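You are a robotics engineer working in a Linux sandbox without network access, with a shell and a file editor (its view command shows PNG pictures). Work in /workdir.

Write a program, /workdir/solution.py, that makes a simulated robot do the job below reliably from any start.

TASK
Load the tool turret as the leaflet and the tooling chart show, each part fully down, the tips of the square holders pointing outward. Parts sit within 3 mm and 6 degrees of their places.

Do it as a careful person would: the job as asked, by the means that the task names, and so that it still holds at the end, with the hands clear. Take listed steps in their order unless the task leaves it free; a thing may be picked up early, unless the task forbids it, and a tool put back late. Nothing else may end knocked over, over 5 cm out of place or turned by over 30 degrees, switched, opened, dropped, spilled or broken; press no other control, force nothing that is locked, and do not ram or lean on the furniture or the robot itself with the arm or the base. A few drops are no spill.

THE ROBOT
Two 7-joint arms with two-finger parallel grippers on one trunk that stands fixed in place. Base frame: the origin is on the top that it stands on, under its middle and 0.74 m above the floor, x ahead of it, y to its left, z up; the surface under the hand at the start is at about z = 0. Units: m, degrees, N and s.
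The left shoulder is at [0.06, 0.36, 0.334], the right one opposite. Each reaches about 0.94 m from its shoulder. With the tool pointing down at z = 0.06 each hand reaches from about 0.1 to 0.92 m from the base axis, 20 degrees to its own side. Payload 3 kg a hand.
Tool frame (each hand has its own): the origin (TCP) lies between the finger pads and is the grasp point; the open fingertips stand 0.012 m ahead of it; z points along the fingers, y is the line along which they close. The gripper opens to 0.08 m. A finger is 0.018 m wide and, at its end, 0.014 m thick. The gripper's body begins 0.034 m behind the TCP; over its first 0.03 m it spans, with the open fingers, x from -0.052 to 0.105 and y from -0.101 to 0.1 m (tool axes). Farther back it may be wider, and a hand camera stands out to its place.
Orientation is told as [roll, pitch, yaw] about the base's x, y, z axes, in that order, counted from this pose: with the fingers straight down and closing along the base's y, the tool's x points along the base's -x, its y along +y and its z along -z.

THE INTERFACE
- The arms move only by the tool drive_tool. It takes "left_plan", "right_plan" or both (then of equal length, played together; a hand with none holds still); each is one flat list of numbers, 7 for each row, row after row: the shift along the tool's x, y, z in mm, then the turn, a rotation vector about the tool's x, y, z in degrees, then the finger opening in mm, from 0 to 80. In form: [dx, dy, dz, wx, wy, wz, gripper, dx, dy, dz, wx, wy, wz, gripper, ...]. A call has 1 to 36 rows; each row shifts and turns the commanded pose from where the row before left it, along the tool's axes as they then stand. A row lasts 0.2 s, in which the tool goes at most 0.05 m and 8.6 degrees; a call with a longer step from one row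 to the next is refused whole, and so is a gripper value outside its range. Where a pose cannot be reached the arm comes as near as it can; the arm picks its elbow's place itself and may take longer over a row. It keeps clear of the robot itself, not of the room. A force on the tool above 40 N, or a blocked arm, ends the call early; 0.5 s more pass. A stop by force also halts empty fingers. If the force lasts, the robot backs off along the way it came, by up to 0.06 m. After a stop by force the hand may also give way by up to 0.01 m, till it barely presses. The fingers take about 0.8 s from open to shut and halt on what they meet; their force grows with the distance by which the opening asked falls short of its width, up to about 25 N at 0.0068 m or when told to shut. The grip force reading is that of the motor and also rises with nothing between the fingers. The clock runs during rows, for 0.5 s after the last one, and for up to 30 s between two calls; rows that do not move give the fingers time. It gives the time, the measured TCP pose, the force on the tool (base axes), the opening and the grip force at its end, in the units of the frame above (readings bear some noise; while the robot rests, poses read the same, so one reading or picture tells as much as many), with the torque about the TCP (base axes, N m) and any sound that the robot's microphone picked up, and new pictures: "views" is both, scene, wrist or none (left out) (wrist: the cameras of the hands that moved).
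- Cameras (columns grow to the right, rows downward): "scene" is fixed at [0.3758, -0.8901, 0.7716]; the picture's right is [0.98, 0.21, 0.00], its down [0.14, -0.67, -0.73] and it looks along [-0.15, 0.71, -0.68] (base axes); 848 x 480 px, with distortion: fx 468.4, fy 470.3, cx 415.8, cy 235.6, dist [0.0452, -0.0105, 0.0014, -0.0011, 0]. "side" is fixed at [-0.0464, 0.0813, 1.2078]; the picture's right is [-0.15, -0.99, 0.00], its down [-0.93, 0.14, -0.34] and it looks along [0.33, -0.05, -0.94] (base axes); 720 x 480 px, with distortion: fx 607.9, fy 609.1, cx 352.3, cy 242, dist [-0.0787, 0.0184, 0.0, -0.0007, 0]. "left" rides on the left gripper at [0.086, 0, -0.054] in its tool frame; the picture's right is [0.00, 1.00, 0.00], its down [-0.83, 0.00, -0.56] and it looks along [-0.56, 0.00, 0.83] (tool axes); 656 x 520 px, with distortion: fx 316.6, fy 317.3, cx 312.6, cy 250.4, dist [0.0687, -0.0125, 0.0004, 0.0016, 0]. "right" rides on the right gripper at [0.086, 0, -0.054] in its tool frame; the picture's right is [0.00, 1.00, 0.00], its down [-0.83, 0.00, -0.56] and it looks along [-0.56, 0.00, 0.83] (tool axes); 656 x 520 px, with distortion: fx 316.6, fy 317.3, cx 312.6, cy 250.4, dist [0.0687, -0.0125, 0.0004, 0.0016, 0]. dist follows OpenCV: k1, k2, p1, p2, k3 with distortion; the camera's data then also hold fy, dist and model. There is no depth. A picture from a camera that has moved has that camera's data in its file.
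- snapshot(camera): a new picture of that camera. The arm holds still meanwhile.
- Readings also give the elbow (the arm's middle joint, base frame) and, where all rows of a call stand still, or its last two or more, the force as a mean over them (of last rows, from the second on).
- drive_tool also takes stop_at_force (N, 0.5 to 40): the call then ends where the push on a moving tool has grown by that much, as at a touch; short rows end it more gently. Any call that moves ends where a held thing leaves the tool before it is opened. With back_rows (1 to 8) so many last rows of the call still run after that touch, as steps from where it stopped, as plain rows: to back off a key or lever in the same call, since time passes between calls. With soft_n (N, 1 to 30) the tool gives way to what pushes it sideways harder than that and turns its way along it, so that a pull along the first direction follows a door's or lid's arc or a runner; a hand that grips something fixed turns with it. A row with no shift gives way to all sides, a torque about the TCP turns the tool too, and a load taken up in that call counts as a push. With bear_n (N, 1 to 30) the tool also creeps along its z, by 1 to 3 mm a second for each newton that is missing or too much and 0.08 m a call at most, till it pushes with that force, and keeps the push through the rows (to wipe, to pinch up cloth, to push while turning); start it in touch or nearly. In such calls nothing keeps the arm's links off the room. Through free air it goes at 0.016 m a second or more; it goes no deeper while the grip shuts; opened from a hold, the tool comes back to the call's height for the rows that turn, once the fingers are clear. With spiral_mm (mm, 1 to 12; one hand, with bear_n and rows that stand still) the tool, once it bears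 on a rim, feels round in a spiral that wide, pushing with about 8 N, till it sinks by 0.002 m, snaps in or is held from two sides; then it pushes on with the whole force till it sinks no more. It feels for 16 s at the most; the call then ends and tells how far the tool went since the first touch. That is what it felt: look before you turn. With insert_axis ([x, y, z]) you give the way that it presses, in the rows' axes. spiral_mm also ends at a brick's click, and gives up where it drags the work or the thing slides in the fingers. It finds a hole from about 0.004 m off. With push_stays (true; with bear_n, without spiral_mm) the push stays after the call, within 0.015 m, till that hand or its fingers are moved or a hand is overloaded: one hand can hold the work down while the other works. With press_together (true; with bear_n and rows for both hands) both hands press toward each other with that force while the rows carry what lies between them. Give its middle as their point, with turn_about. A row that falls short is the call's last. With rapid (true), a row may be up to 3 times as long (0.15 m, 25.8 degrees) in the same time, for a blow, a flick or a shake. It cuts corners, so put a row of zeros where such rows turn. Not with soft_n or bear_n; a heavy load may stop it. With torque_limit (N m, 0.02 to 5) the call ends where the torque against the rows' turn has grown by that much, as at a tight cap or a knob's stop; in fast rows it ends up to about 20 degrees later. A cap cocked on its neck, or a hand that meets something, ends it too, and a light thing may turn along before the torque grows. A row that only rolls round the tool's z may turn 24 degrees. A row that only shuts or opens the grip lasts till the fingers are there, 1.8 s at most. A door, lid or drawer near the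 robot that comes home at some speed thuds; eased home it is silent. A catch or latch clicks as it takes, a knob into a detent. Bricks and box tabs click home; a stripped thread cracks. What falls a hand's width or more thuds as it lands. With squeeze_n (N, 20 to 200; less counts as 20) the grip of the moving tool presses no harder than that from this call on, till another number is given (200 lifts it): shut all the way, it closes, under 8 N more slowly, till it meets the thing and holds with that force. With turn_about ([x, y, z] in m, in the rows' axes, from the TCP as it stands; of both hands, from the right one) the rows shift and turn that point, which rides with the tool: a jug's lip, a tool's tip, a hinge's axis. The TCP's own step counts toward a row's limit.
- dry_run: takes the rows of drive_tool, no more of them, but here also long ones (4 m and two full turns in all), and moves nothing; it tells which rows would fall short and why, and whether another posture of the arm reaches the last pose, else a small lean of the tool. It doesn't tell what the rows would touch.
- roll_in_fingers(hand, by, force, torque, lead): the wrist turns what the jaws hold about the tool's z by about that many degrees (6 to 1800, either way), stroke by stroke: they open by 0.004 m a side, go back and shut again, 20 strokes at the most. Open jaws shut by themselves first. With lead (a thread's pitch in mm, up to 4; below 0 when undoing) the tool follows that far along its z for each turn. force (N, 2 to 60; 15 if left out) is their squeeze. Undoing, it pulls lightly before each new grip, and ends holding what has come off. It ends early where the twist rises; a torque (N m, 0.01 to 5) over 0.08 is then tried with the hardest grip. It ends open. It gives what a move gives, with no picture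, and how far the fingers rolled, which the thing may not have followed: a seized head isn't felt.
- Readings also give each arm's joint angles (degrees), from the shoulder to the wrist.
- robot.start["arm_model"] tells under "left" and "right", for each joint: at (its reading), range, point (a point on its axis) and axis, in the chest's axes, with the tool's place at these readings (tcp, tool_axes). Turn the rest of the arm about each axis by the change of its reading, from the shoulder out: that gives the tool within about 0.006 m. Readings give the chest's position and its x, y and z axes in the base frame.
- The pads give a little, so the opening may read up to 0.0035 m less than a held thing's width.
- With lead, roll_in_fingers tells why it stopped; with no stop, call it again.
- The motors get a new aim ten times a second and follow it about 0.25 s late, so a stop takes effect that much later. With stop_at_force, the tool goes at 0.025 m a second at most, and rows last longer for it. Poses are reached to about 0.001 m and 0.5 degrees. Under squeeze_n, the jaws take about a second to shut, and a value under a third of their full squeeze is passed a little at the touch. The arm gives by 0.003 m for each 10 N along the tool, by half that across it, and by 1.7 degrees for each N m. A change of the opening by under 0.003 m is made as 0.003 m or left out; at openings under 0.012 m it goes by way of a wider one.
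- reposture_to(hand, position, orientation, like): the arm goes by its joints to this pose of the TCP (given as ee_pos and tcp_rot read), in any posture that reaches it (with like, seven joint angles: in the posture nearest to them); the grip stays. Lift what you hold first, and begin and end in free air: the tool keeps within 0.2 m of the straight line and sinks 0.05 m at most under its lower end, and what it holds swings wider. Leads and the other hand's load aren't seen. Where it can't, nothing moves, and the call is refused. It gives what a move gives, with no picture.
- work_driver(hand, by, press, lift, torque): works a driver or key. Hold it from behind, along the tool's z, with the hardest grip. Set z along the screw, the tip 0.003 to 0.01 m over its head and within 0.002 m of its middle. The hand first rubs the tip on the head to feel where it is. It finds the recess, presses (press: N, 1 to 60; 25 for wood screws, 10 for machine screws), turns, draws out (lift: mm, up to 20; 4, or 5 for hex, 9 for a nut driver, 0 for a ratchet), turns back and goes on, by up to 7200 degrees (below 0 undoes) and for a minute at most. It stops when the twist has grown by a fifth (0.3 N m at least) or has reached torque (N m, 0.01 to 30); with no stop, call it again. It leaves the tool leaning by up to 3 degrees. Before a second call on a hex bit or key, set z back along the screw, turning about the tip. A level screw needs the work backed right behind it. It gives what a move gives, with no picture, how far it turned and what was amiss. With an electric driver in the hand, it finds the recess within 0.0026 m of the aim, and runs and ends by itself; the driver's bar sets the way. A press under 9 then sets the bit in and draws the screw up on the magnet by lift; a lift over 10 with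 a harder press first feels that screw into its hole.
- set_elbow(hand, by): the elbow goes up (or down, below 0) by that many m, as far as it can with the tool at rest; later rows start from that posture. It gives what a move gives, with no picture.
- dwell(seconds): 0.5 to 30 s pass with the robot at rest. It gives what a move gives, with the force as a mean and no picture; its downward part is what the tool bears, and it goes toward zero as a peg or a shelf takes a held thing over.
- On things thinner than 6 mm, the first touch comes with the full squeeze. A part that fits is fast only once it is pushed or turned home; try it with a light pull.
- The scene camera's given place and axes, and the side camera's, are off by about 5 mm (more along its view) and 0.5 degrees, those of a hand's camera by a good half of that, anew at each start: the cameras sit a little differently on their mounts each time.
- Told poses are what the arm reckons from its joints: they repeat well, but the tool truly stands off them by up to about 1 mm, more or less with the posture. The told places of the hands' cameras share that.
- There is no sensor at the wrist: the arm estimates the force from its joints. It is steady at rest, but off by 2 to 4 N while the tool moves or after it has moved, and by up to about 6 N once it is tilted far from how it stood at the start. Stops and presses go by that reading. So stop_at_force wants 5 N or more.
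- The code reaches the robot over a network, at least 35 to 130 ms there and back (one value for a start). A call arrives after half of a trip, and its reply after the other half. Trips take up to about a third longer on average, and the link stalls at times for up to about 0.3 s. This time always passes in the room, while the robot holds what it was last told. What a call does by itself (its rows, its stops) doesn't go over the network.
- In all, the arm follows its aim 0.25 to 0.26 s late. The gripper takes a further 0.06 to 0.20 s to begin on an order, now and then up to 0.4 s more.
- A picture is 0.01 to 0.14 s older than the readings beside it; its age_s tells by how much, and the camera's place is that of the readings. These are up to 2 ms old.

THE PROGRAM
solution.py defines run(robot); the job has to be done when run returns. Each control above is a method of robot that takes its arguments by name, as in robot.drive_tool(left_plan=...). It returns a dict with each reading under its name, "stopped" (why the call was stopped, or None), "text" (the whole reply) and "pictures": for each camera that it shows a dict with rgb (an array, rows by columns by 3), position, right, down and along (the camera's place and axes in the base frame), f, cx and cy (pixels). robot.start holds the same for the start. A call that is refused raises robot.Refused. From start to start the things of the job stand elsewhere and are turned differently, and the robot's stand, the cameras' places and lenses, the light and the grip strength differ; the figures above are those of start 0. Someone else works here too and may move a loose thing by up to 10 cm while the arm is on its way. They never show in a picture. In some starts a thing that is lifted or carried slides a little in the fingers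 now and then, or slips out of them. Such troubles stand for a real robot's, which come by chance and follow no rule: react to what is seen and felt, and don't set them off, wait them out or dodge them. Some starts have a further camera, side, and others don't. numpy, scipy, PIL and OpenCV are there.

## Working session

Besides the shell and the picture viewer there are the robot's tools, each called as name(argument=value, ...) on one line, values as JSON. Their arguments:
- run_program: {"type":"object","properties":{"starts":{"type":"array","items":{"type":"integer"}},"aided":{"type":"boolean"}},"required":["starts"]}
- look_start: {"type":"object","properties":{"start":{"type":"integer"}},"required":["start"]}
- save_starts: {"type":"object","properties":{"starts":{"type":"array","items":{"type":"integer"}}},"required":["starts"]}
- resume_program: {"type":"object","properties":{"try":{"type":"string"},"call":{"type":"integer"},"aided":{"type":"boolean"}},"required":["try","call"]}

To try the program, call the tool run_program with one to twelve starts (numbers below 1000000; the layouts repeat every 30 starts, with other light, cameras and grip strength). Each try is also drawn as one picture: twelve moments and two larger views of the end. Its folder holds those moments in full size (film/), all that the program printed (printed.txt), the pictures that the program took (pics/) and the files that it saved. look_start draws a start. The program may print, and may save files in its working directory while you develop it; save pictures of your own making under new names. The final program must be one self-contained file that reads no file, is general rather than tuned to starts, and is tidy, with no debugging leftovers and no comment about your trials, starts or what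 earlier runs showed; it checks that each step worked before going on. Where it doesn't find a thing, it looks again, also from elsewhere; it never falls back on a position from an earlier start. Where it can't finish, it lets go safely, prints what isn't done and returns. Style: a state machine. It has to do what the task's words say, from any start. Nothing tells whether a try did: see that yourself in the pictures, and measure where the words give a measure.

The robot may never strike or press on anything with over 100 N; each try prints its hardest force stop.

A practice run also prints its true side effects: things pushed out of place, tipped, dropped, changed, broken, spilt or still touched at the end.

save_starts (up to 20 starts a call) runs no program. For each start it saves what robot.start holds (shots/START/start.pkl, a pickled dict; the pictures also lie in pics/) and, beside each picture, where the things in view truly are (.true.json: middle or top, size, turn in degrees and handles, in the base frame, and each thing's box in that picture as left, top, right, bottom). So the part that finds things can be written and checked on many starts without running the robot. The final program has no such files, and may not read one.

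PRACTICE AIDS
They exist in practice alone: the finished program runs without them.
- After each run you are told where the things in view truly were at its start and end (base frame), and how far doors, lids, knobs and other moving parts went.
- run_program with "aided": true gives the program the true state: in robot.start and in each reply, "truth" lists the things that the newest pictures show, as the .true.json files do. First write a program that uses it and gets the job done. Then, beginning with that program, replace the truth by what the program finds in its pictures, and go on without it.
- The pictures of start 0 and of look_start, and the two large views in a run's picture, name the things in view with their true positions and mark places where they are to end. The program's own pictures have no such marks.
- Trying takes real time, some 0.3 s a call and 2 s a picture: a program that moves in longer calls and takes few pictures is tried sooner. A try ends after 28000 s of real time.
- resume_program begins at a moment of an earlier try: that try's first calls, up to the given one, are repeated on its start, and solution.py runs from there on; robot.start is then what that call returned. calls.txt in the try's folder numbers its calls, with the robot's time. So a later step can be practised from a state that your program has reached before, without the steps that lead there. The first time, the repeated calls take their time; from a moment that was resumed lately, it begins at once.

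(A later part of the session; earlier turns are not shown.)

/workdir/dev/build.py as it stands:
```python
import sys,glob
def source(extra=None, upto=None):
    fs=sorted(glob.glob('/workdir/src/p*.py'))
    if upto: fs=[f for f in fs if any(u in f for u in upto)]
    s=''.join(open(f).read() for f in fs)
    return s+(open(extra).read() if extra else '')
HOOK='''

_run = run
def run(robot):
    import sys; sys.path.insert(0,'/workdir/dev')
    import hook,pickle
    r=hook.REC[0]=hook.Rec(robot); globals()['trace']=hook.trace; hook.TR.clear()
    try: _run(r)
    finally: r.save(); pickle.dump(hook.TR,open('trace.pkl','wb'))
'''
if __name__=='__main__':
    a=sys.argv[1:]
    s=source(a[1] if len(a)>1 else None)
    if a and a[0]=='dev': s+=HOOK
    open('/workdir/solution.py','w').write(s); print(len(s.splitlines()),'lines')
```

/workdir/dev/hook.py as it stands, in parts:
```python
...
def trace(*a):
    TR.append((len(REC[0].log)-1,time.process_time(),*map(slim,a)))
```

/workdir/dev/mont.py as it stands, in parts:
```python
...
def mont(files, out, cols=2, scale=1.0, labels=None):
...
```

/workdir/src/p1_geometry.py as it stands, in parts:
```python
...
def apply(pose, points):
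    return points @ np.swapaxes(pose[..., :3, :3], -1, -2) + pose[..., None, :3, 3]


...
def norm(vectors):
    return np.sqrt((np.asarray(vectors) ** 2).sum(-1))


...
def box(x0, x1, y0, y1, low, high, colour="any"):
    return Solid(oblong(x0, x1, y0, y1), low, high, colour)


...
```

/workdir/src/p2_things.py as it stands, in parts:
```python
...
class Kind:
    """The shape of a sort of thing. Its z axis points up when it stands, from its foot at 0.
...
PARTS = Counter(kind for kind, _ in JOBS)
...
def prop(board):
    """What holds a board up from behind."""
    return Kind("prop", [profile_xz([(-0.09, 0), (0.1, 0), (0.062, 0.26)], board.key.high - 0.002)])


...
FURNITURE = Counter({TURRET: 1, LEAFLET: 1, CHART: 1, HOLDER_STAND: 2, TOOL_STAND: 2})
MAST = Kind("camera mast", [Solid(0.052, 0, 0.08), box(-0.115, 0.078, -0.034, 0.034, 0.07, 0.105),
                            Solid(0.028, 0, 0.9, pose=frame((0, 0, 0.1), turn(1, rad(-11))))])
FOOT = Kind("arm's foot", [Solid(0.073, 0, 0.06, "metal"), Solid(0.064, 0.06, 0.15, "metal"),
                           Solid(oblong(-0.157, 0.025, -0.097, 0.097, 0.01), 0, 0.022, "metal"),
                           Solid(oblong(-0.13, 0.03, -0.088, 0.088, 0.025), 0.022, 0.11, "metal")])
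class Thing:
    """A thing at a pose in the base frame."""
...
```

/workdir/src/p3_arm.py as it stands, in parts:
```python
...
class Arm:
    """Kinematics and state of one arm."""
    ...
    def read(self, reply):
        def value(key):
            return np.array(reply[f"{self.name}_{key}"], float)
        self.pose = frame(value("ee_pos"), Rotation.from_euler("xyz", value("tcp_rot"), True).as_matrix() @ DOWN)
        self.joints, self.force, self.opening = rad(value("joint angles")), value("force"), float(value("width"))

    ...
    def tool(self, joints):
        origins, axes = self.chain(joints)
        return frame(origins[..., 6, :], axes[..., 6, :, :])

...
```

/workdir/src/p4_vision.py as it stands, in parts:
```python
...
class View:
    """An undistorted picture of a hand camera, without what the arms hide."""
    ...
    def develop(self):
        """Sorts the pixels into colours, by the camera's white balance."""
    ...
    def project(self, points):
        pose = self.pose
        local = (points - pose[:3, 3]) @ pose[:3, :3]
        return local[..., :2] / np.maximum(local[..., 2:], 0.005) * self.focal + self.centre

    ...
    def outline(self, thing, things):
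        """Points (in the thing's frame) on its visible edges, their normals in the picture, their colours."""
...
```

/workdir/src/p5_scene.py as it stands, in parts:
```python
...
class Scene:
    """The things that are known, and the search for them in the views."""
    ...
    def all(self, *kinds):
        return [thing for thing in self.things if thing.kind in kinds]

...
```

```bash
cd /workdir/dev && cat > tr.py <<'E'
"""Print the trace of a run, with the truth beside it.  tr.py RUN [from to] [-g]"""
import sys,pickle,numpy as np,glob
from scipy.spatial.transform import Rotation as R
np.set_printoptions(precision=2,suppress=True,linewidth=200)
TN={'round holder':'round tool holder','square holder':'square tool holder','red stopper':'blanking stopper','sleeve':'reducing sleeve'}
MID={'round holder':(0,0,.034),'square holder':(.012,0,.0325),'red stopper':(0,0,.022),'sleeve':(0,0,.019),'stock stop':(0,0,.034),'twist drill':(0,0,.058),'reamer':(0,0,.045),'boring bar':(0,0,.046),'holder stand':(0,0,.019),'tool stand':(0,0,.016)}
def path(run): return glob.glob(f'/workdir/runs/{run}')[0]
def load(run):
    p=path(run);return pickle.load(open(p+'/rec.pkl','rb')),pickle.load(open(p+'/trace.pkl','rb'))
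def mid(th): return (th[1]@np.r_[MID[th[0]],1])[:3]
def tilt(P): return np.degrees(np.arccos(np.clip(P[2,2],-1,1)))
def vs(L,i,th):
    j=i
    while j>0 and L[j][0]!='snapshot': j-=1
    T=[t for t in (L[j][2].get('truth') or []) if t['name']==TN.get(th[0],th[0])]
    if not T: return None
    t=min(T,key=lambda t:np.linalg.norm(mid(th)-t['centre']));return (mid(th)-t['centre'])*1000,t['tilt']
def err(L,i,th):
    v=vs(L,i,th)
    return '' if v is None else f'err{np.round(v[0],1)} tilt {tilt(th[1]):.1f}/{v[1]}'
if __name__=='__main__':
    a=[x for x in sys.argv[1:] if x[0]!='-'];L,T=load(a[0]);lo,hi=(int(a[1]),int(a[2])) if len(a)>2 else (0,1e9)
    last=lo
    for i,cpu,tag,*x in T:
        if not lo<=i<=hi: continue
        for k in range(last+1,i+1):
            r=L[k][2]
            if isinstance(r,str): print(k,'REFUSED',L[k][0],r[:150])
            elif r.get('stopped'): print(k,'STOP',L[k][0],r['stopped'][:150])
        last=i
        if tag=='state':
            if x[0] in('RECOVER','REVIEW','INSPECT','LET_GO') or '-s' in sys.argv: print(i,f'--{x[0]} cpu {cpu:.0f} real {L[i][3]:.0f}')
        elif tag=='plan':
            p=x[0];print(i,'== PLAN',p and f"{p['part'][0]} {np.round(mid(p['part'])*1000)} tilt {tilt(p['part'][1]):.0f} {p['arm']} lean {180-tilt(p['tool']):.0f} cost {p['cost']:.1f} job {p['job']} q {np.round(np.degrees(p['hover'])).astype(int)}")
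        elif tag=='confirm' and ('-c' in sys.argv or x[1][2]<0.6 or x[1][3]<0.33): print(i,'confirm',x[0][0],x[1][1:],'moved',np.round((x[0][1]-x[2])[:3,3]*1000,1),err(L,i,x[0]))
        elif tag=='measure' and '-q' not in sys.argv: print(i,'measure',x[1][1:],'d',np.round((mid(x[0])-mid((x[0][0],x[2])))*1000,1),'rot %.1f'%np.degrees(np.linalg.norm(R.from_matrix(x[0][1][:3,:3]@x[2][:3,:3].T).as_rotvec())),err(L,i,x[0]))
        elif tag=='register' and '-r' in sys.argv: print(i,'register',np.round(x[0]*1000,1),round(x[1],2))
        elif tag=='glance' and (x[1][2]<0.5 or '-g' in sys.argv): print(i,'glance',x[0][0],x[1][1:],err(L,i,x[0]))
        elif tag=='grip' and '-q' not in sys.argv: print(i,'grip',x[1],x[2])
        elif tag in('lower','spiral'): print(i,tag,'short %.1f'%(x[1]*1000),x[2],x[0] or '')
        elif tag in('lead','socket','settle') and '-l' in sys.argv: print(i,tag,x[0][0],np.round(mid(x[0])*1000) if x[0][0] in MID else '',round(tilt(x[0][1])),*[v[1:] for v in x[1:]])
    print('calls',len(L),'cpu %.0f real %.0f'%(T[-1][1],L[-1][3]))
E
python tr.py 011_start2
```

```text
55 == PLAN square holder [ 182. -209.   32.] tilt 0 left lean 15 cost 2.0 job None q [ 50  28  27 117   2  45  64]
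61 confirm square holder [0.17 0.58 0.41] moved [-0.4  0.1  0. ] err[-0.1  0.8 -0.5] tilt 0.0/0
62 grip 0.04 0.0399
64 measure [-0.14  0.58  0.37] d [-0.8  0.1 -0.8] rot 0.1 err[-0.2  0.  -0.6] tilt 0.6/0
68 measure [0.56 0.64 0.35] d [ 0.4 -0.  -0.2] rot 0.1 err[ 0.5 -0.7 -0.8] tilt 0.2/0
71 measure [0.52 0.57 0.34] d [-0.3  0.  -0.8] rot 0.2 err[ 0.8 -1.  -0. ] tilt 0.6/1
73 lower short -1.0 [-0.5 -0.4  1.8] 
76 == PLAN square holder [551. 301.  32.] tilt 0 left lean 0 cost 1.2 job 1 q [  1  10   6 141  -2  29   9]
83 grip 0.04 0.0399
85 measure [0.36 0.63 0.3 ] d [ 0.2 -0.  -0.5] rot 0.9 err[-0.1 -0.7 -0.5] tilt 0.6/0
88 measure [0.52 0.74 0.27] d [ 0.2 -0.   0.4] rot 0.1 err[ 0.   2.  -0.6] tilt 0.3/0
91 measure [0.55 0.77 0.29] d [ 0.1  0.  -0.1] rot 0.0 err[ 0.3  1.7 -0.3] tilt 0.3/1
93 STOP drive_tool stopped in row 8 (left hand): the force on the tool changed by as much as was asked; the commanded pose now lies on the row's line, as far along as th
93 lower short 28.7 [-0.4  0.2 -1.8] stopped in row 8 (left hand): the force on the tool changed by as much as was asked; the commanded pose now lies on the row's line, as far along as the tool got
94 STOP drive_tool stopped in row 2 (left hand): it sank and bears again, or is held from two sides; the commanded pose is now the measured one
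95 spiral short -0.3 [0.1 1.3 2. ] stopped in row 2 (left hand): it sank and bears again, or is held from two sides; the commanded pose is now the measured one
98 == PLAN red stopper [431. 102.  22.] tilt 0 left lean 0 cost 1.6 job 3 q [  36    8   -1  147    0   25 -115]
105 grip 0.019 0.0189
107 measure [0.9  0.92 0.28] d [-2.3 -1.4 -3.5] rot 0.8 err[-2.2 -1.8 -0.9] tilt 1.0/0
109 measure [0.88 0.91 0.37] d [0.  2.6 1.8] rot 1.9 err[-1.   0.4  0.8] tilt 2.0/1
111 measure [0.89 0.92 0.44] d [ 0.  -4.8 -3.3] rot 13.2 err[-1.5 -3.3 -3. ] tilt 13.2/3
114 measure [0.88 0.92 0.41] d [ 0.3 -1.   0.3] rot 0.5 err[ 0.5  5.7 -2. ] tilt 0.4/11
117 measure [0.91 0.94 0.48] d [-0.   0.1 -0.6] rot 0.2 err[-1.   6.2 -2. ] tilt 0.2/11
119 STOP drive_tool stopped in row 9 (left hand): the force on the tool changed by as much as was asked; the commanded pose now lies on the row's line, as far along as th
119 lower short 16.8 [-0.3  0.3  1.6] stopped in row 9 (left hand): the force on the tool changed by as much as was asked; the commanded pose now lies on the row's line, as far along as the tool got
120 STOP drive_tool stopped in row 2 (left hand): it sank and bears again, or is held from two sides; the commanded pose is now the measured one
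121 STOP drive_tool stopped in row 4 (left hand): the force on the tool changed by as much as was asked; the commanded pose now lies on the row's line, as far along as th
121 spiral short 9.3 [0.  0.2 1.9] stopped in row 2 (left hand): it sank and bears again, or is held from two sides; the commanded pose is now the measured one
121 --RECOVER cpu 58 real 232
123 measure [0.91 0.93 0.34] d [ 0.3 -1.   1.4] rot 11.0 err[-1.6  3.2 -0.8] tilt 11.5/12
125 measure [0.91 0.93 0.37] d [ 0.5 -2.   0.8] rot 2.6 err[ 1.2  2.  -1. ] tilt 2.4/0
130 measure [0.9  0.93 0.27] d [ 0.3 -1.1 -0.1] rot 0.2 err[ 0.1 -2.9 -0.9] tilt 0.2/2
133 measure [0.89 0.92 0.31] d [-0.2  0.8  0.6] rot 0.0 err[ 0.4 -1.6 -0.4] tilt 0.3/2
135 STOP drive_tool stopped in row 5 (left hand): the force on the tool changed by as much as was asked; the commanded pose now lies on the row's line, as far along as th
135 lower short -0.2 [ 0.6 -0.1  1.9] stopped in row 5 (left hand): the force on the tool changed by as much as was asked; the commanded pose now lies on the row's line, as far along as the tool got
138 == PLAN red stopper [ 410. -450.   22.] tilt 0 right lean 15 cost 3.9 job 3 q [-29  -1  12 157  23  35  37]
147 grip 0.019 0.0189
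149 measure [0.91 0.92 0.58] d [-0.2  0.5  0.6] rot 2.0 err[-0.1  1.1  1. ] tilt 1.7/0
151 REFUSED reposture_to it found no way there; nothing moved
153 REFUSED reposture_to it found no way there; nothing moved
155 REFUSED reposture_to it found no way there; nothing moved
156 REFUSED reposture_to it found no way there; nothing moved
158 REFUSED reposture_to it found no way there; nothing moved
161 measure [0.93 0.94 0.58] d [ 0.4 -0.6 -1.3] rot 0.1 err[ 0.2 -0.1 -1.2] tilt 0.1/2
164 measure [0.96 0.96 0.66] d [ 0.2 -0.4 -1.3] rot 1.0 err[ 1.  -0.8 -2.7] tilt 1.1/2
166 STOP drive_tool stopped in row 9 (right hand): the force on the tool changed by as much as was asked; the commanded pose now lies on the row's line, as far along as t
166 lower short 14.4 [-0.8  0.9  0. ] stopped in row 9 (right hand): the force on the tool changed by as much as was asked; the commanded pose now lies on the row's line, as far along as the tool got
167 STOP drive_tool stopped in row 2 (right hand): it sank and bears again, or is held from two sides; the commanded pose is now the measured one
168 spiral short -2.5 [-1.1  0.4 -0.3] stopped in row 2 (right hand): it sank and bears again, or is held from two sides; the commanded pose is now the measured one
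171 == PLAN red stopper [541. 302.  22.] tilt 0 left lean 0 cost 1.5 job 8 q [ -4  13  10 140  -5  27 -18]
181 grip 0.019 0.0189
183 measure [0.91 0.93 0.42] d [-0.6  0.3 -0.3] rot 1.3 err[ 1.4 -1.4  0. ] tilt 1.4/0
185 measure [0.9  0.92 0.27] d [-0.  0.  0.] rot 1.2 err[-1.3 -0.3  0.6] tilt 1.3/1
188 measure [0.91 0.93 0.34] d [-0.1  0.1  0.4] rot 1.4 err[-0.1 -0.  -0.4] tilt 1.5/3
190 lower short -0.2 [-0.1  0.4  8.1] 
193 == PLAN square holder [ 129. -489.   32.] tilt 0 right lean 45 cost 9.0 job 6 q [-97 -15  19 171  19  69   4]
202 confirm square holder [0.53 0.58 0.48] moved [-0.4  0.4  0. ] err[ 0.4  0.1 -0.5] tilt 0.0/0
203 grip 0.04 0.0399
205 measure [0.57 0.58 0.39] d [-0.  -0.1  0. ] rot 2.7 err[ 0.  -1.1 -0.7] tilt 3.1/0
207 measure [0.79 0.81 0.45] d [ 0.8 -0.8  0.7] rot 2.9 err[ 1.2 -1.3 -0.6] tilt 2.9/3
209 measure [0.78 0.84 0.53] d [-0.1  0.1  0.5] rot 1.2 err[ 1.4 -1.   0.3] tilt 1.3/6
212 measure [0.72 0.81 0.47] d [ 0.1 -0.1 -0.2] rot 0.2 err[ 1.5 -0.8  0.1] tilt 0.3/5
214 STOP drive_tool stopped in row 5 (right hand): the force on the tool changed by as much as was asked; the commanded pose now lies on the row's line, as far along as t
214 lower short 1.5 [-1.   3.1 -4.2] stopped in row 5 (right hand): the force on the tool changed by as much as was asked; the commanded pose now lies on the row's line, as far along as the tool got
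217 confirm square holder [-0.83  0.06  0.02] moved [-1.  1.  0.] err[39.5  2.3 12.5] tilt 0.0/90
217 --RECOVER cpu 71 real 391
218 --REVIEW cpu 71 real 392
224 confirm square holder [-0.8   0.07  0.03] moved [ 0.2 -0.2 -0. ] err[41.7  2.3 12.5] tilt 0.0/90
224 == PLAN square holder [ 110. -715.   20.] tilt 90 right lean 60 cost 5.6 job None q [-92  15 -13 143  58  74  19]
232 grip 0.04 0.0399
234 measure [0.95 0.96 0.45] d [-2.3 -0.3 -0.3] rot 3.2 err[-0.7 -0.8 -0.6] tilt 87.2/90
237 measure [0.34 0.81 0.48] d [ 0.   2.5 -0.8] rot 7.6 err[ 0.4  1.8 -0.5] tilt 7.7/3
239 measure [0.15 0.65 0.62] d [ 0.  -1.6 -0. ] rot 4.7 err[-0.4  0.6 -0.5] tilt 4.7/5
241 measure [0.32 0.81 0.55] d [-0.   1.5 -0.4] rot 4.5 err[ 0.   2.  -0.7] tilt 4.6/0
243 measure [0.12 0.65 0.5 ] d [ 0.  -1.7  0.1] rot 5.1 err[0.2 0.4 0.2] tilt 4.8/5
245 measure [0.27 0.77 0.55] d [-0.   0.5  0.3] rot 1.1 err[0.4 0.5 0. ] tilt 1.3/1
248 measure [-0.07  0.38  0.48] d [-0.  -0.2  0.5] rot 0.7 err[-0.   0.6  0.3] tilt 0.8/1
250 STOP drive_tool stopped in row 6 (right hand): the force on the tool changed by as much as was asked; the commanded pose now lies on the row's line, as far along as t
250 lower short -0.1 [ 0.1  3.8 -5.1] stopped in row 6 (right hand): the force on the tool changed by as much as was asked; the commanded pose now lies on the row's line, as far along as the tool got
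253 confirm square holder [-0.01  0.42  0.38] moved [-0.3 -0.6  0. ] err[-0.3 -0.6 -0.5] tilt 0.0/0
253 --RECOVER cpu 78 real 446
254 --REVIEW cpu 78 real 447
263 == PLAN square holder [ 192. -740.   32.] tilt 0 right lean 15 cost 1.7 job 6 q [-47   1 -22 152 -24  35 -48]
270 grip 0.04 0.0399
272 measure [0.59 0.64 0.43] d [-0.5 -0.  -0.4] rot 0.2 err[ 0.1 -0.3  0.1] tilt 0.4/0
276 measure [0.12 0.55 0.39] d [ 0.4  0.4 -0.2] rot 0.1 err[ 0.5  0.6 -0.8] tilt 0.2/0
279 measure [0.06 0.55 0.49] d [0.3 0.3 0.1] rot 0.0 err[ 0.6  0.9 -0.4] tilt 0.3/0
281 lower short -0.4 [-0.8  1.1 -3.8] 
284 == PLAN round holder [ 436. -378.   34.] tilt 0 left lean 15 cost 2.6 job 2 q [ 56  63   9  51   3  55 -47]
297 grip 0.039 0.0387
299 measure [0.8  0.94 0.36] d [ 0.1  0.3 -0.5] rot 0.2 err[-1.5 -1.9 -0.2] tilt 0.3/1
301 measure [0.66 0.95 0.45] d [ 0.4  0.7 -0.3] rot 0.0 err[-0.7  0.9 -0.2] tilt 0.4/1
304 measure [0.61 0.94 0.42] d [-0.2 -0.3  0.1] rot 0.1 err[-1.2  0.9 -0. ] tilt 0.3/0
306 lower short -0.0 [-1.9  3.9  4.2] 
309 == PLAN round holder [467. 169.  34.] tilt 0 left lean 0 cost 1.4 job 4 q [ 24   5   2 147   0  28 -36]
316 grip 0.039 0.0387
318 measure [0.3  0.91 0.39] d [ 0.6 -0.8 -0.1] rot 0.6 err[-0.  -1.3  0.1] tilt 0.5/0
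321 measure [0.54 0.94 0.35] d [-0.7  0.7  0.4] rot 0.6 err[-1.4 -0.1  0.5] tilt 0.5/1
324 measure [0.57 0.95 0.41] d [ 0.7 -0.7 -0.3] rot 1.9 err[-0.7 -0.2 -0.1] tilt 2.0/1
326 STOP drive_tool stopped in row 18 (left hand): the force on the tool changed by as much as was asked; the commanded pose now lies on the row's line, as far along as t
326 lower short 0.2 [-1.1  1.9  0.2] stopped in row 18 (left hand): the force on the tool changed by as much as was asked; the commanded pose now lies on the row's line, as far along as the tool got
329 == PLAN round holder [ 241. -349.   34.] tilt 0 left lean 30 cost 3.4 job 5 q [ 37  53  43  89  -5  43 101]
338 grip 0.039 0.039
340 measure [0.3  0.87 0.47] d [ 1.1  0.8 -0.3] rot 1.4 err[-0.6 -0.3 -0.9] tilt 1.6/0
343 measure [0.35 0.97 0.44] d [ 0.4 -0.1 -0.6] rot 0.1 err[ 0.8 -0.5 -0.7] tilt 0.1/1
346 measure [0.3  0.96 0.46] d [ 0.  -0.   0.7] rot 0.0 err[ 0.6  0.3 -1.2] tilt 0.2/2
348 lower short -0.5 [ 0.8 -0.7  2. ] 
351 == PLAN round holder [225. -35.  34.] tilt 0 left lean 0 cost 1.6 job 7 q [ 66   2   1 151   0  26  38]
358 grip 0.039 0.0387
360 measure [0.27 0.96 0.41] d [ 1.2 -0.7  0.5] rot 1.8 err[ 0.5 -0.9 -0.1] tilt 1.7/1
362 measure [0.54 0.94 0.36] d [ 0.  -0.3 -0.4] rot 0.8 err[-1.1  1.  -0.5] tilt 0.9/2
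365 measure [0.69 0.95 0.4 ] d [0.  0.4 0.1] rot 0.1 err[-1.1  0.1 -0.4] tilt 0.2/1
367 STOP drive_tool stopped in row 18 (left hand): the force on the tool changed by as much as was asked; the commanded pose now lies on the row's line, as far along as t
367 lower short -0.1 [-1.5 -0.5 -0.5] stopped in row 18 (left hand): the force on the tool changed by as much as was asked; the commanded pose now lies on the row's line, as far along as the tool got
370 == PLAN sleeve [409. 161.  19.] tilt 0 left lean 0 cost 2.0 job 2 q [ 33   1  -3 156   0  23 -47]
377 grip 0.028 0.027
379 measure [0.89 0.91 0.31] d [ 0.3 -1.2 -0.4] rot 1.4 err[-0.2 -1.7 -0.1] tilt 1.4/0
381 measure [0.9  0.91 0.32] d [ 0.2  0.1 -0.1] rot 0.4 err[-0.7  1.7 -0.6] tilt 0.5/1
384 measure [0.89 0.92 0.3 ] d [0.7 0.2 0.1] rot 0.3 err[0.  1.7 0.5] tilt 0.2/1
386 STOP drive_tool stopped in row 8 (left hand): the force on the tool changed by as much as was asked; the commanded pose now lies on the row's line, as far along as th
386 lower short 24.0 [0.3 2.1 4. ] stopped in row 8 (left hand): the force on the tool changed by as much as was asked; the commanded pose now lies on the row's line, as far along as the tool got
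387 STOP drive_tool stopped in row 2 (left hand): it sank and bears again, or is held from two sides; the commanded pose is now the measured one
388 spiral short 0.3 [0.4 1.2 5.4] stopped in row 2 (left hand): it sank and bears again, or is held from two sides; the commanded pose is now the measured one
391 == PLAN sleeve [ 169. -582.   19.] tilt 0 right lean 30 cost 3.7 job 5 q [-60  -7  -3 163  -2  54  -1]
403 grip 0.028 0.0273
405 measure [0.9  0.9  0.48] d [ 0.2 -0.5  0.8] rot 0.3 err[0.4 1.  0.5] tilt 0.4/1
408 measure [0.55 0.93 0.61] d [-0.4  0.1  1.3] rot 0.3 err[-0.3  1.   2.2] tilt 0.2/1
411 measure [0.75 0.94 0.58] d [ 0.6 -0.2 -3.3] rot 0.0 err[-0.6  0.8  1.2] tilt 0.3/1
413 STOP drive_tool stopped in row 16 (right hand): the force on the tool changed by as much as was asked; the commanded pose now lies on the row's line, as far along as 
413 lower short 0.8 [-1.2  1.2 -1.1] stopped in row 16 (right hand): the force on the tool changed by as much as was asked; the commanded pose now lies on the row's line, as far along as the tool got
416 == PLAN stock stop [ 330. -369.   34.] tilt 0 right lean 30 cost 2.7 job 7 q [-11 -10   1 163  21  54  19]
423 grip 0.032 0.0318
425 measure [0.85 0.92 0.5 ] d [ 1.5 -1.6 -4.4] rot 0.8 err[ 1.2 -1.  -4.7] tilt 0.9/0
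428 measure [0.72 0.85 0.71] d [-0.3 -0.8  5.1] rot 0.2 err[0.4 0.5 0.7] tilt 0.2/1
431 measure [0.71 0.83 0.77] d [-0.1 -0.5  0.8] rot 0.0 err[-0.   1.1  0.4] tilt 0.2/1
433 STOP drive_tool stopped in row 17 (right hand): the force on the tool changed by as much as was asked; the commanded pose now lies on the row's line, as far along as 
433 lower short 2.8 [-1.6 -0.9 -1.5] stopped in row 17 (right hand): the force on the tool changed by as much as was asked; the commanded pose now lies on the row's line, as far along as the tool got
436 == PLAN boring bar [328. 205.  50.] tilt 0 right lean 15 cost 1.6 job 4 q [ 46  29  17 108   9  47  73]
442 confirm boring bar [0.54 0.8  0.32] moved [ 1.5 -0.7  0. ] err[ 1.2  0.3 -0. ] tilt 0.0/0
444 grip 0.014 0.0138
446 measure [0.86 0.94 0.45] d [ 1.4 -0.7 -5.5] rot 3.5 err[ 3.5 -1.3 -4.7] tilt 3.5/0
448 measure [0.31 0.95 0.39] d [-2.4 -0.8  3.6] rot 1.0 err[ 1.8  0.9 -1. ] tilt 0.7/3
451 measure [0.33 0.94 0.42] d [ 3.4  1.1 -3.1] rot 1.6 err[ 5.   1.1 -6.2] tilt 1.6/3
453 STOP drive_tool stopped in row 15 (right hand): the force on the tool changed by as much as was asked; the commanded pose now lies on the row's line, as far along as 
453 lower short 11.8 [ 2.9 -1.2  1.8] stopped in row 15 (right hand): the force on the tool changed by as much as was asked; the commanded pose now lies on the row's line, as far along as the tool got
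454 STOP drive_tool stopped in row 2 (right hand): it sank and bears again, or is held from two sides; the commanded pose is now the measured one
455 spiral short -2.1 [-1.1  0.3 -1.2] stopped in row 2 (right hand): it sank and bears again, or is held from two sides; the commanded pose is now the measured one
458 == PLAN reamer [ 318. -621.   49.] tilt 0 right lean 15 cost 1.5 job 5 q [-30  -4 -13 153 -13  45 -22]
465 grip 0.013 0.0129
467 measure [0.87 0.98 0.47] d [ 1.3 -0.2 -1.4] rot 0.8 err[ 1.2  0.1 -1. ] tilt 0.7/0
469 measure [0.37 0.98 0.52] d [-1.3 -1.3  2.2] rot 1.1 err[-0.4  0.3  0.9] tilt 1.2/1
472 measure [0.35 0.94 0.44] d [0.3 0.3 0.8] rot 0.9 err[0.2 0.5 2.3] tilt 0.8/0
474 STOP drive_tool stopped in row 21 (right hand): the force on the tool changed by as much as was asked; the commanded pose now lies on the row's line, as far along as 
474 lower short 3.5 [-1.2  1.1  1.5] stopped in row 21 (right hand): the force on the tool changed by as much as was asked; the commanded pose now lies on the row's line, as far along as the tool got
476 STOP drive_tool stopped in row 2 (right hand): the force on the tool changed by as much as was asked; the commanded pose now lies on the row's line, as far along as t
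476 spiral short 1.6 [-1.7  0.7  1.2] 
479 --REVIEW cpu 109 real 816
485 confirm twist drill [0.11 0.55 0.68] moved [ 1.2 -1.6  0. ] err[ 0.9 -1.2 -0. ] tilt 0.0/0
485 == PLAN twist drill [274. 206.  62.] tilt 0 right lean 30 cost 2.7 job 2 q [ 44  26  20 110  26  54  62]
494 grip 0.012 0.0114
496 measure [0.23 0.65 0.48] d [ 4.1 -1.2 -5.1] rot 4.6 err[ 4.6 -1.  -4.9] tilt 4.4/0
499 measure [0.16 0.89 0.45] d [ 2.   0.6 -8. ] rot 0.4 err[  7.1   2.3 -12.3] tilt 0.4/4
501 measure [0.29 0.94 0.67] d [-4.5 -1.3  1.5] rot 4.0 err[  3.    0.9 -11.4] tilt 3.9/4
503 measure [0.31 0.95 0.67] d [0.  0.  3.7] rot 0.8 err[ 2.5  1.6 -7.7] tilt 0.8/0
506 measure [0.29 0.9  0.57] d [0.7 0.2 1.1] rot 3.3 err[ 2.8  1.8 -7. ] tilt 3.4/1
508 STOP drive_tool stopped in row 15 (right hand): the force on the tool changed by as much as was asked; the commanded pose now lies on the row's line, as far along as 
508 lower short 21.5 [-2.6  0.7 -1.1] stopped in row 15 (right hand): the force on the tool changed by as much as was asked; the commanded pose now lies on the row's line, as far along as the tool got
509 STOP drive_tool stopped in row 2 (right hand): it sank and bears again, or is held from two sides; the commanded pose is now the measured one
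510 spiral short -2.7 [-1.8  0.5 -1.4] stopped in row 2 (right hand): it sank and bears again, or is held from two sides; the commanded pose is now the measured one
513 --INSPECT cpu 116 real 861
532 --LET_GO cpu 119 real 878
calls 534 cpu 119 real 882
```

```bash
cd /workdir/dev && cat > lk.py <<'E'
"""Rebuild the looks of a recorded run."""
import sys,time,os,glob,pickle;sys.path.insert(0,'/workdir/dev')
from build import source
from mont import mont
import tr as TRM
TRACE=[]
def trace(*a): TRACE.append(a)
exec(compile(source(),'sol','exec'))
np.set_printoptions(precision=2,suppress=True,linewidth=190)
KINDS={k.name:k for k in [*PARTS,*FURNITURE,MAST,FOOT]}
class Run:
    def __init__(s,run):
        s.p=TRM.path(run);s.L,s.T=TRM.load(run)
        files=[f for f in sorted(glob.glob(s.p+'/pics/*.png'),key=lambda f:int(os.path.basename(f).split('_')[0])) if not os.path.basename(f).startswith('000_')]
        idx=[i for i,l in enumerate(s.L) if l[0]=='snapshot'];s.files=dict(zip(idx,files));s.snaps={t[0]:t for t in s.T if t[2]=='snap'}
    def look(s,i,arms=None):
        _,_,_,v,scn=s.snaps[i];j=i
        while s.L[j][0]=='snapshot' or isinstance(s.L[j][2],str): j-=1
        own=arms is None
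        arms=arms or [Arm(h,s.L[0][2]) for h in('left','right')]
        for a in arms: a.read(s.L[j][2])
        k=int(v['arm']=='right');arm=arms[k]
        if own: arm.mount=v['mount'];arm.white=v['white']
        arm.load=v['load'] and Thing(KINDS[v['load'][0]],v['load'][1])
        p=dict(s.L[i][2]['pictures'][arm.name]);p['rgb']=cv2.imread(s.files[i])[:,:,::-1].copy()
        view=View(arm,arms[1-k],p)
        if arm.white is not None: view.develop()
        sc=Scene(arms);sc.things[:]=[Thing(KINDS[n],P) for n,P in scn['things'] if n in KINDS];sc.things+=[Thing(prop(t.kind),t.pose) for t in sc.all(*BOARDS)]
        if scn['bench'] is not None:
            lo,hi=scn['bench'].min(0),scn['bench'].max(0);sc.bench=Thing(Kind('bench',[box(lo[0],hi[0],lo[1],hi[1],-0.001,0,'bench')]));sc.things.append(Thing(Kind('wall',[box(hi[0]+0.015,1,lo[1],hi[1],0,0.9)])))
        view.truth=s.L[i][2].get('truth') or []
        return view,sc,arm
def draw(view,things,z=1,crop=None,dots=True,others=None):
    im=np.ascontiguousarray(cv2.resize(view.rgb[:,:,::-1],None,fx=z,fy=z,interpolation=cv2.INTER_CUBIC));m=cv2.resize(view.open*1,None,fx=z,fy=z,interpolation=0)==0;im[m]=im[m]*0.7
    for t in things if dots else []:
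        p,n,c=view.outline(t,others or things)
        for u,v in ((view.project(apply(t.pose,p))+0.5)*z).astype(int): im[v,u]=(0,255,0) if t.kind in PARTS else (255,0,255)
    if crop: x,y,w,h=(int(c*z) for c in crop);im=im[y:y+h,x:x+w]
    return im
if __name__=='__main__':
    r=Run(sys.argv[1]);ims=[]
    full='-f' in sys.argv
    for i in [int(x) for x in sys.argv[2:] if x[0]!='-']:
        v,sc,arm=r.look(i);th=sc.things+([Thing(arm.load.kind,v.tool@arm.load.pose)] if arm.load else [])
        ims.append(draw(v,th) if full else draw(v,th,2,(205,90,220,280)))
    mont(ims,'/workdir/view/a.png',3 if full else 4)
E
cat mont.py; python lk.py 011_start2 85 107 299 379 425 446 467 496
```

```text
import cv2, numpy as np, sys
def mont(files, out, cols=2, scale=1.0, labels=None):
    ims=[cv2.imread(f) if isinstance(f,str) else f for f in files]
    if scale!=1: ims=[cv2.resize(i,None,fx=scale,fy=scale,interpolation=cv2.INTER_AREA if scale<1 else cv2.INTER_CUBIC) for i in ims]
    h=max(i.shape[0] for i in ims); w=max(i.shape[1] for i in ims)
    rows=(len(ims)+cols-1)//cols
    M=np.zeros((rows*h,cols*w,3),np.uint8)
    for k,i in enumerate(ims):
        if i.ndim==2: i=cv2.cvtColor(i,cv2.COLOR_GRAY2BGR)
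        r,c=divmod(k,cols); M[r*h:r*h+i.shape[0],c*w:c*w+i.shape[1]]=i
        if labels: cv2.putText(M,str(labels[k]),(c*w+4,r*h+16),0,0.5,(0,255,255),1)
    cv2.imwrite(out,M)
if __name__=='__main__':
    mont(sys.argv[4:],sys.argv[1],int(sys.argv[2]),float(sys.argv[3]),labels=[a.split('/')[-1] for a in sys.argv[4:]])
```

View /workdir/view/a.png

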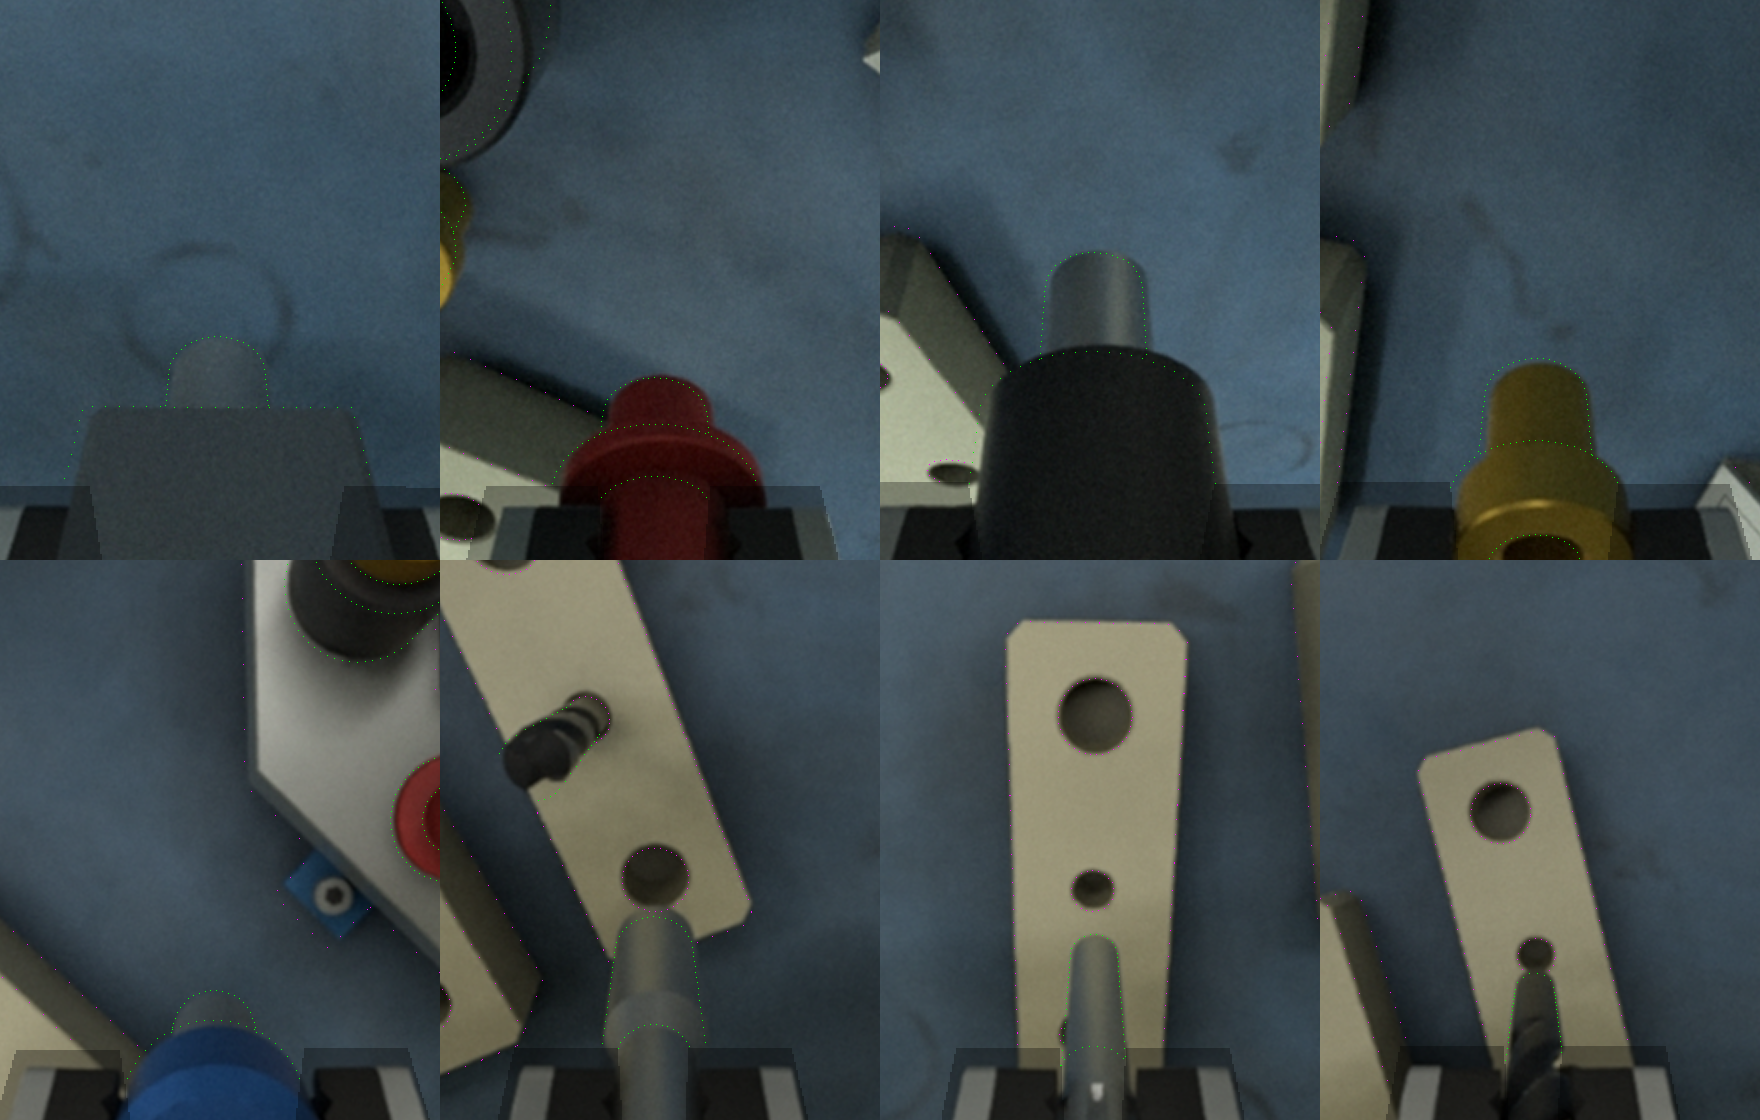

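```bash
cd /workdir/dev && sed -i 's/(205,90,220,280)/(215,200,200,290)/' lk.py && python lk.py 011_start2 85 107 299 379 425 446 467 496
```

```text
(no output)
```

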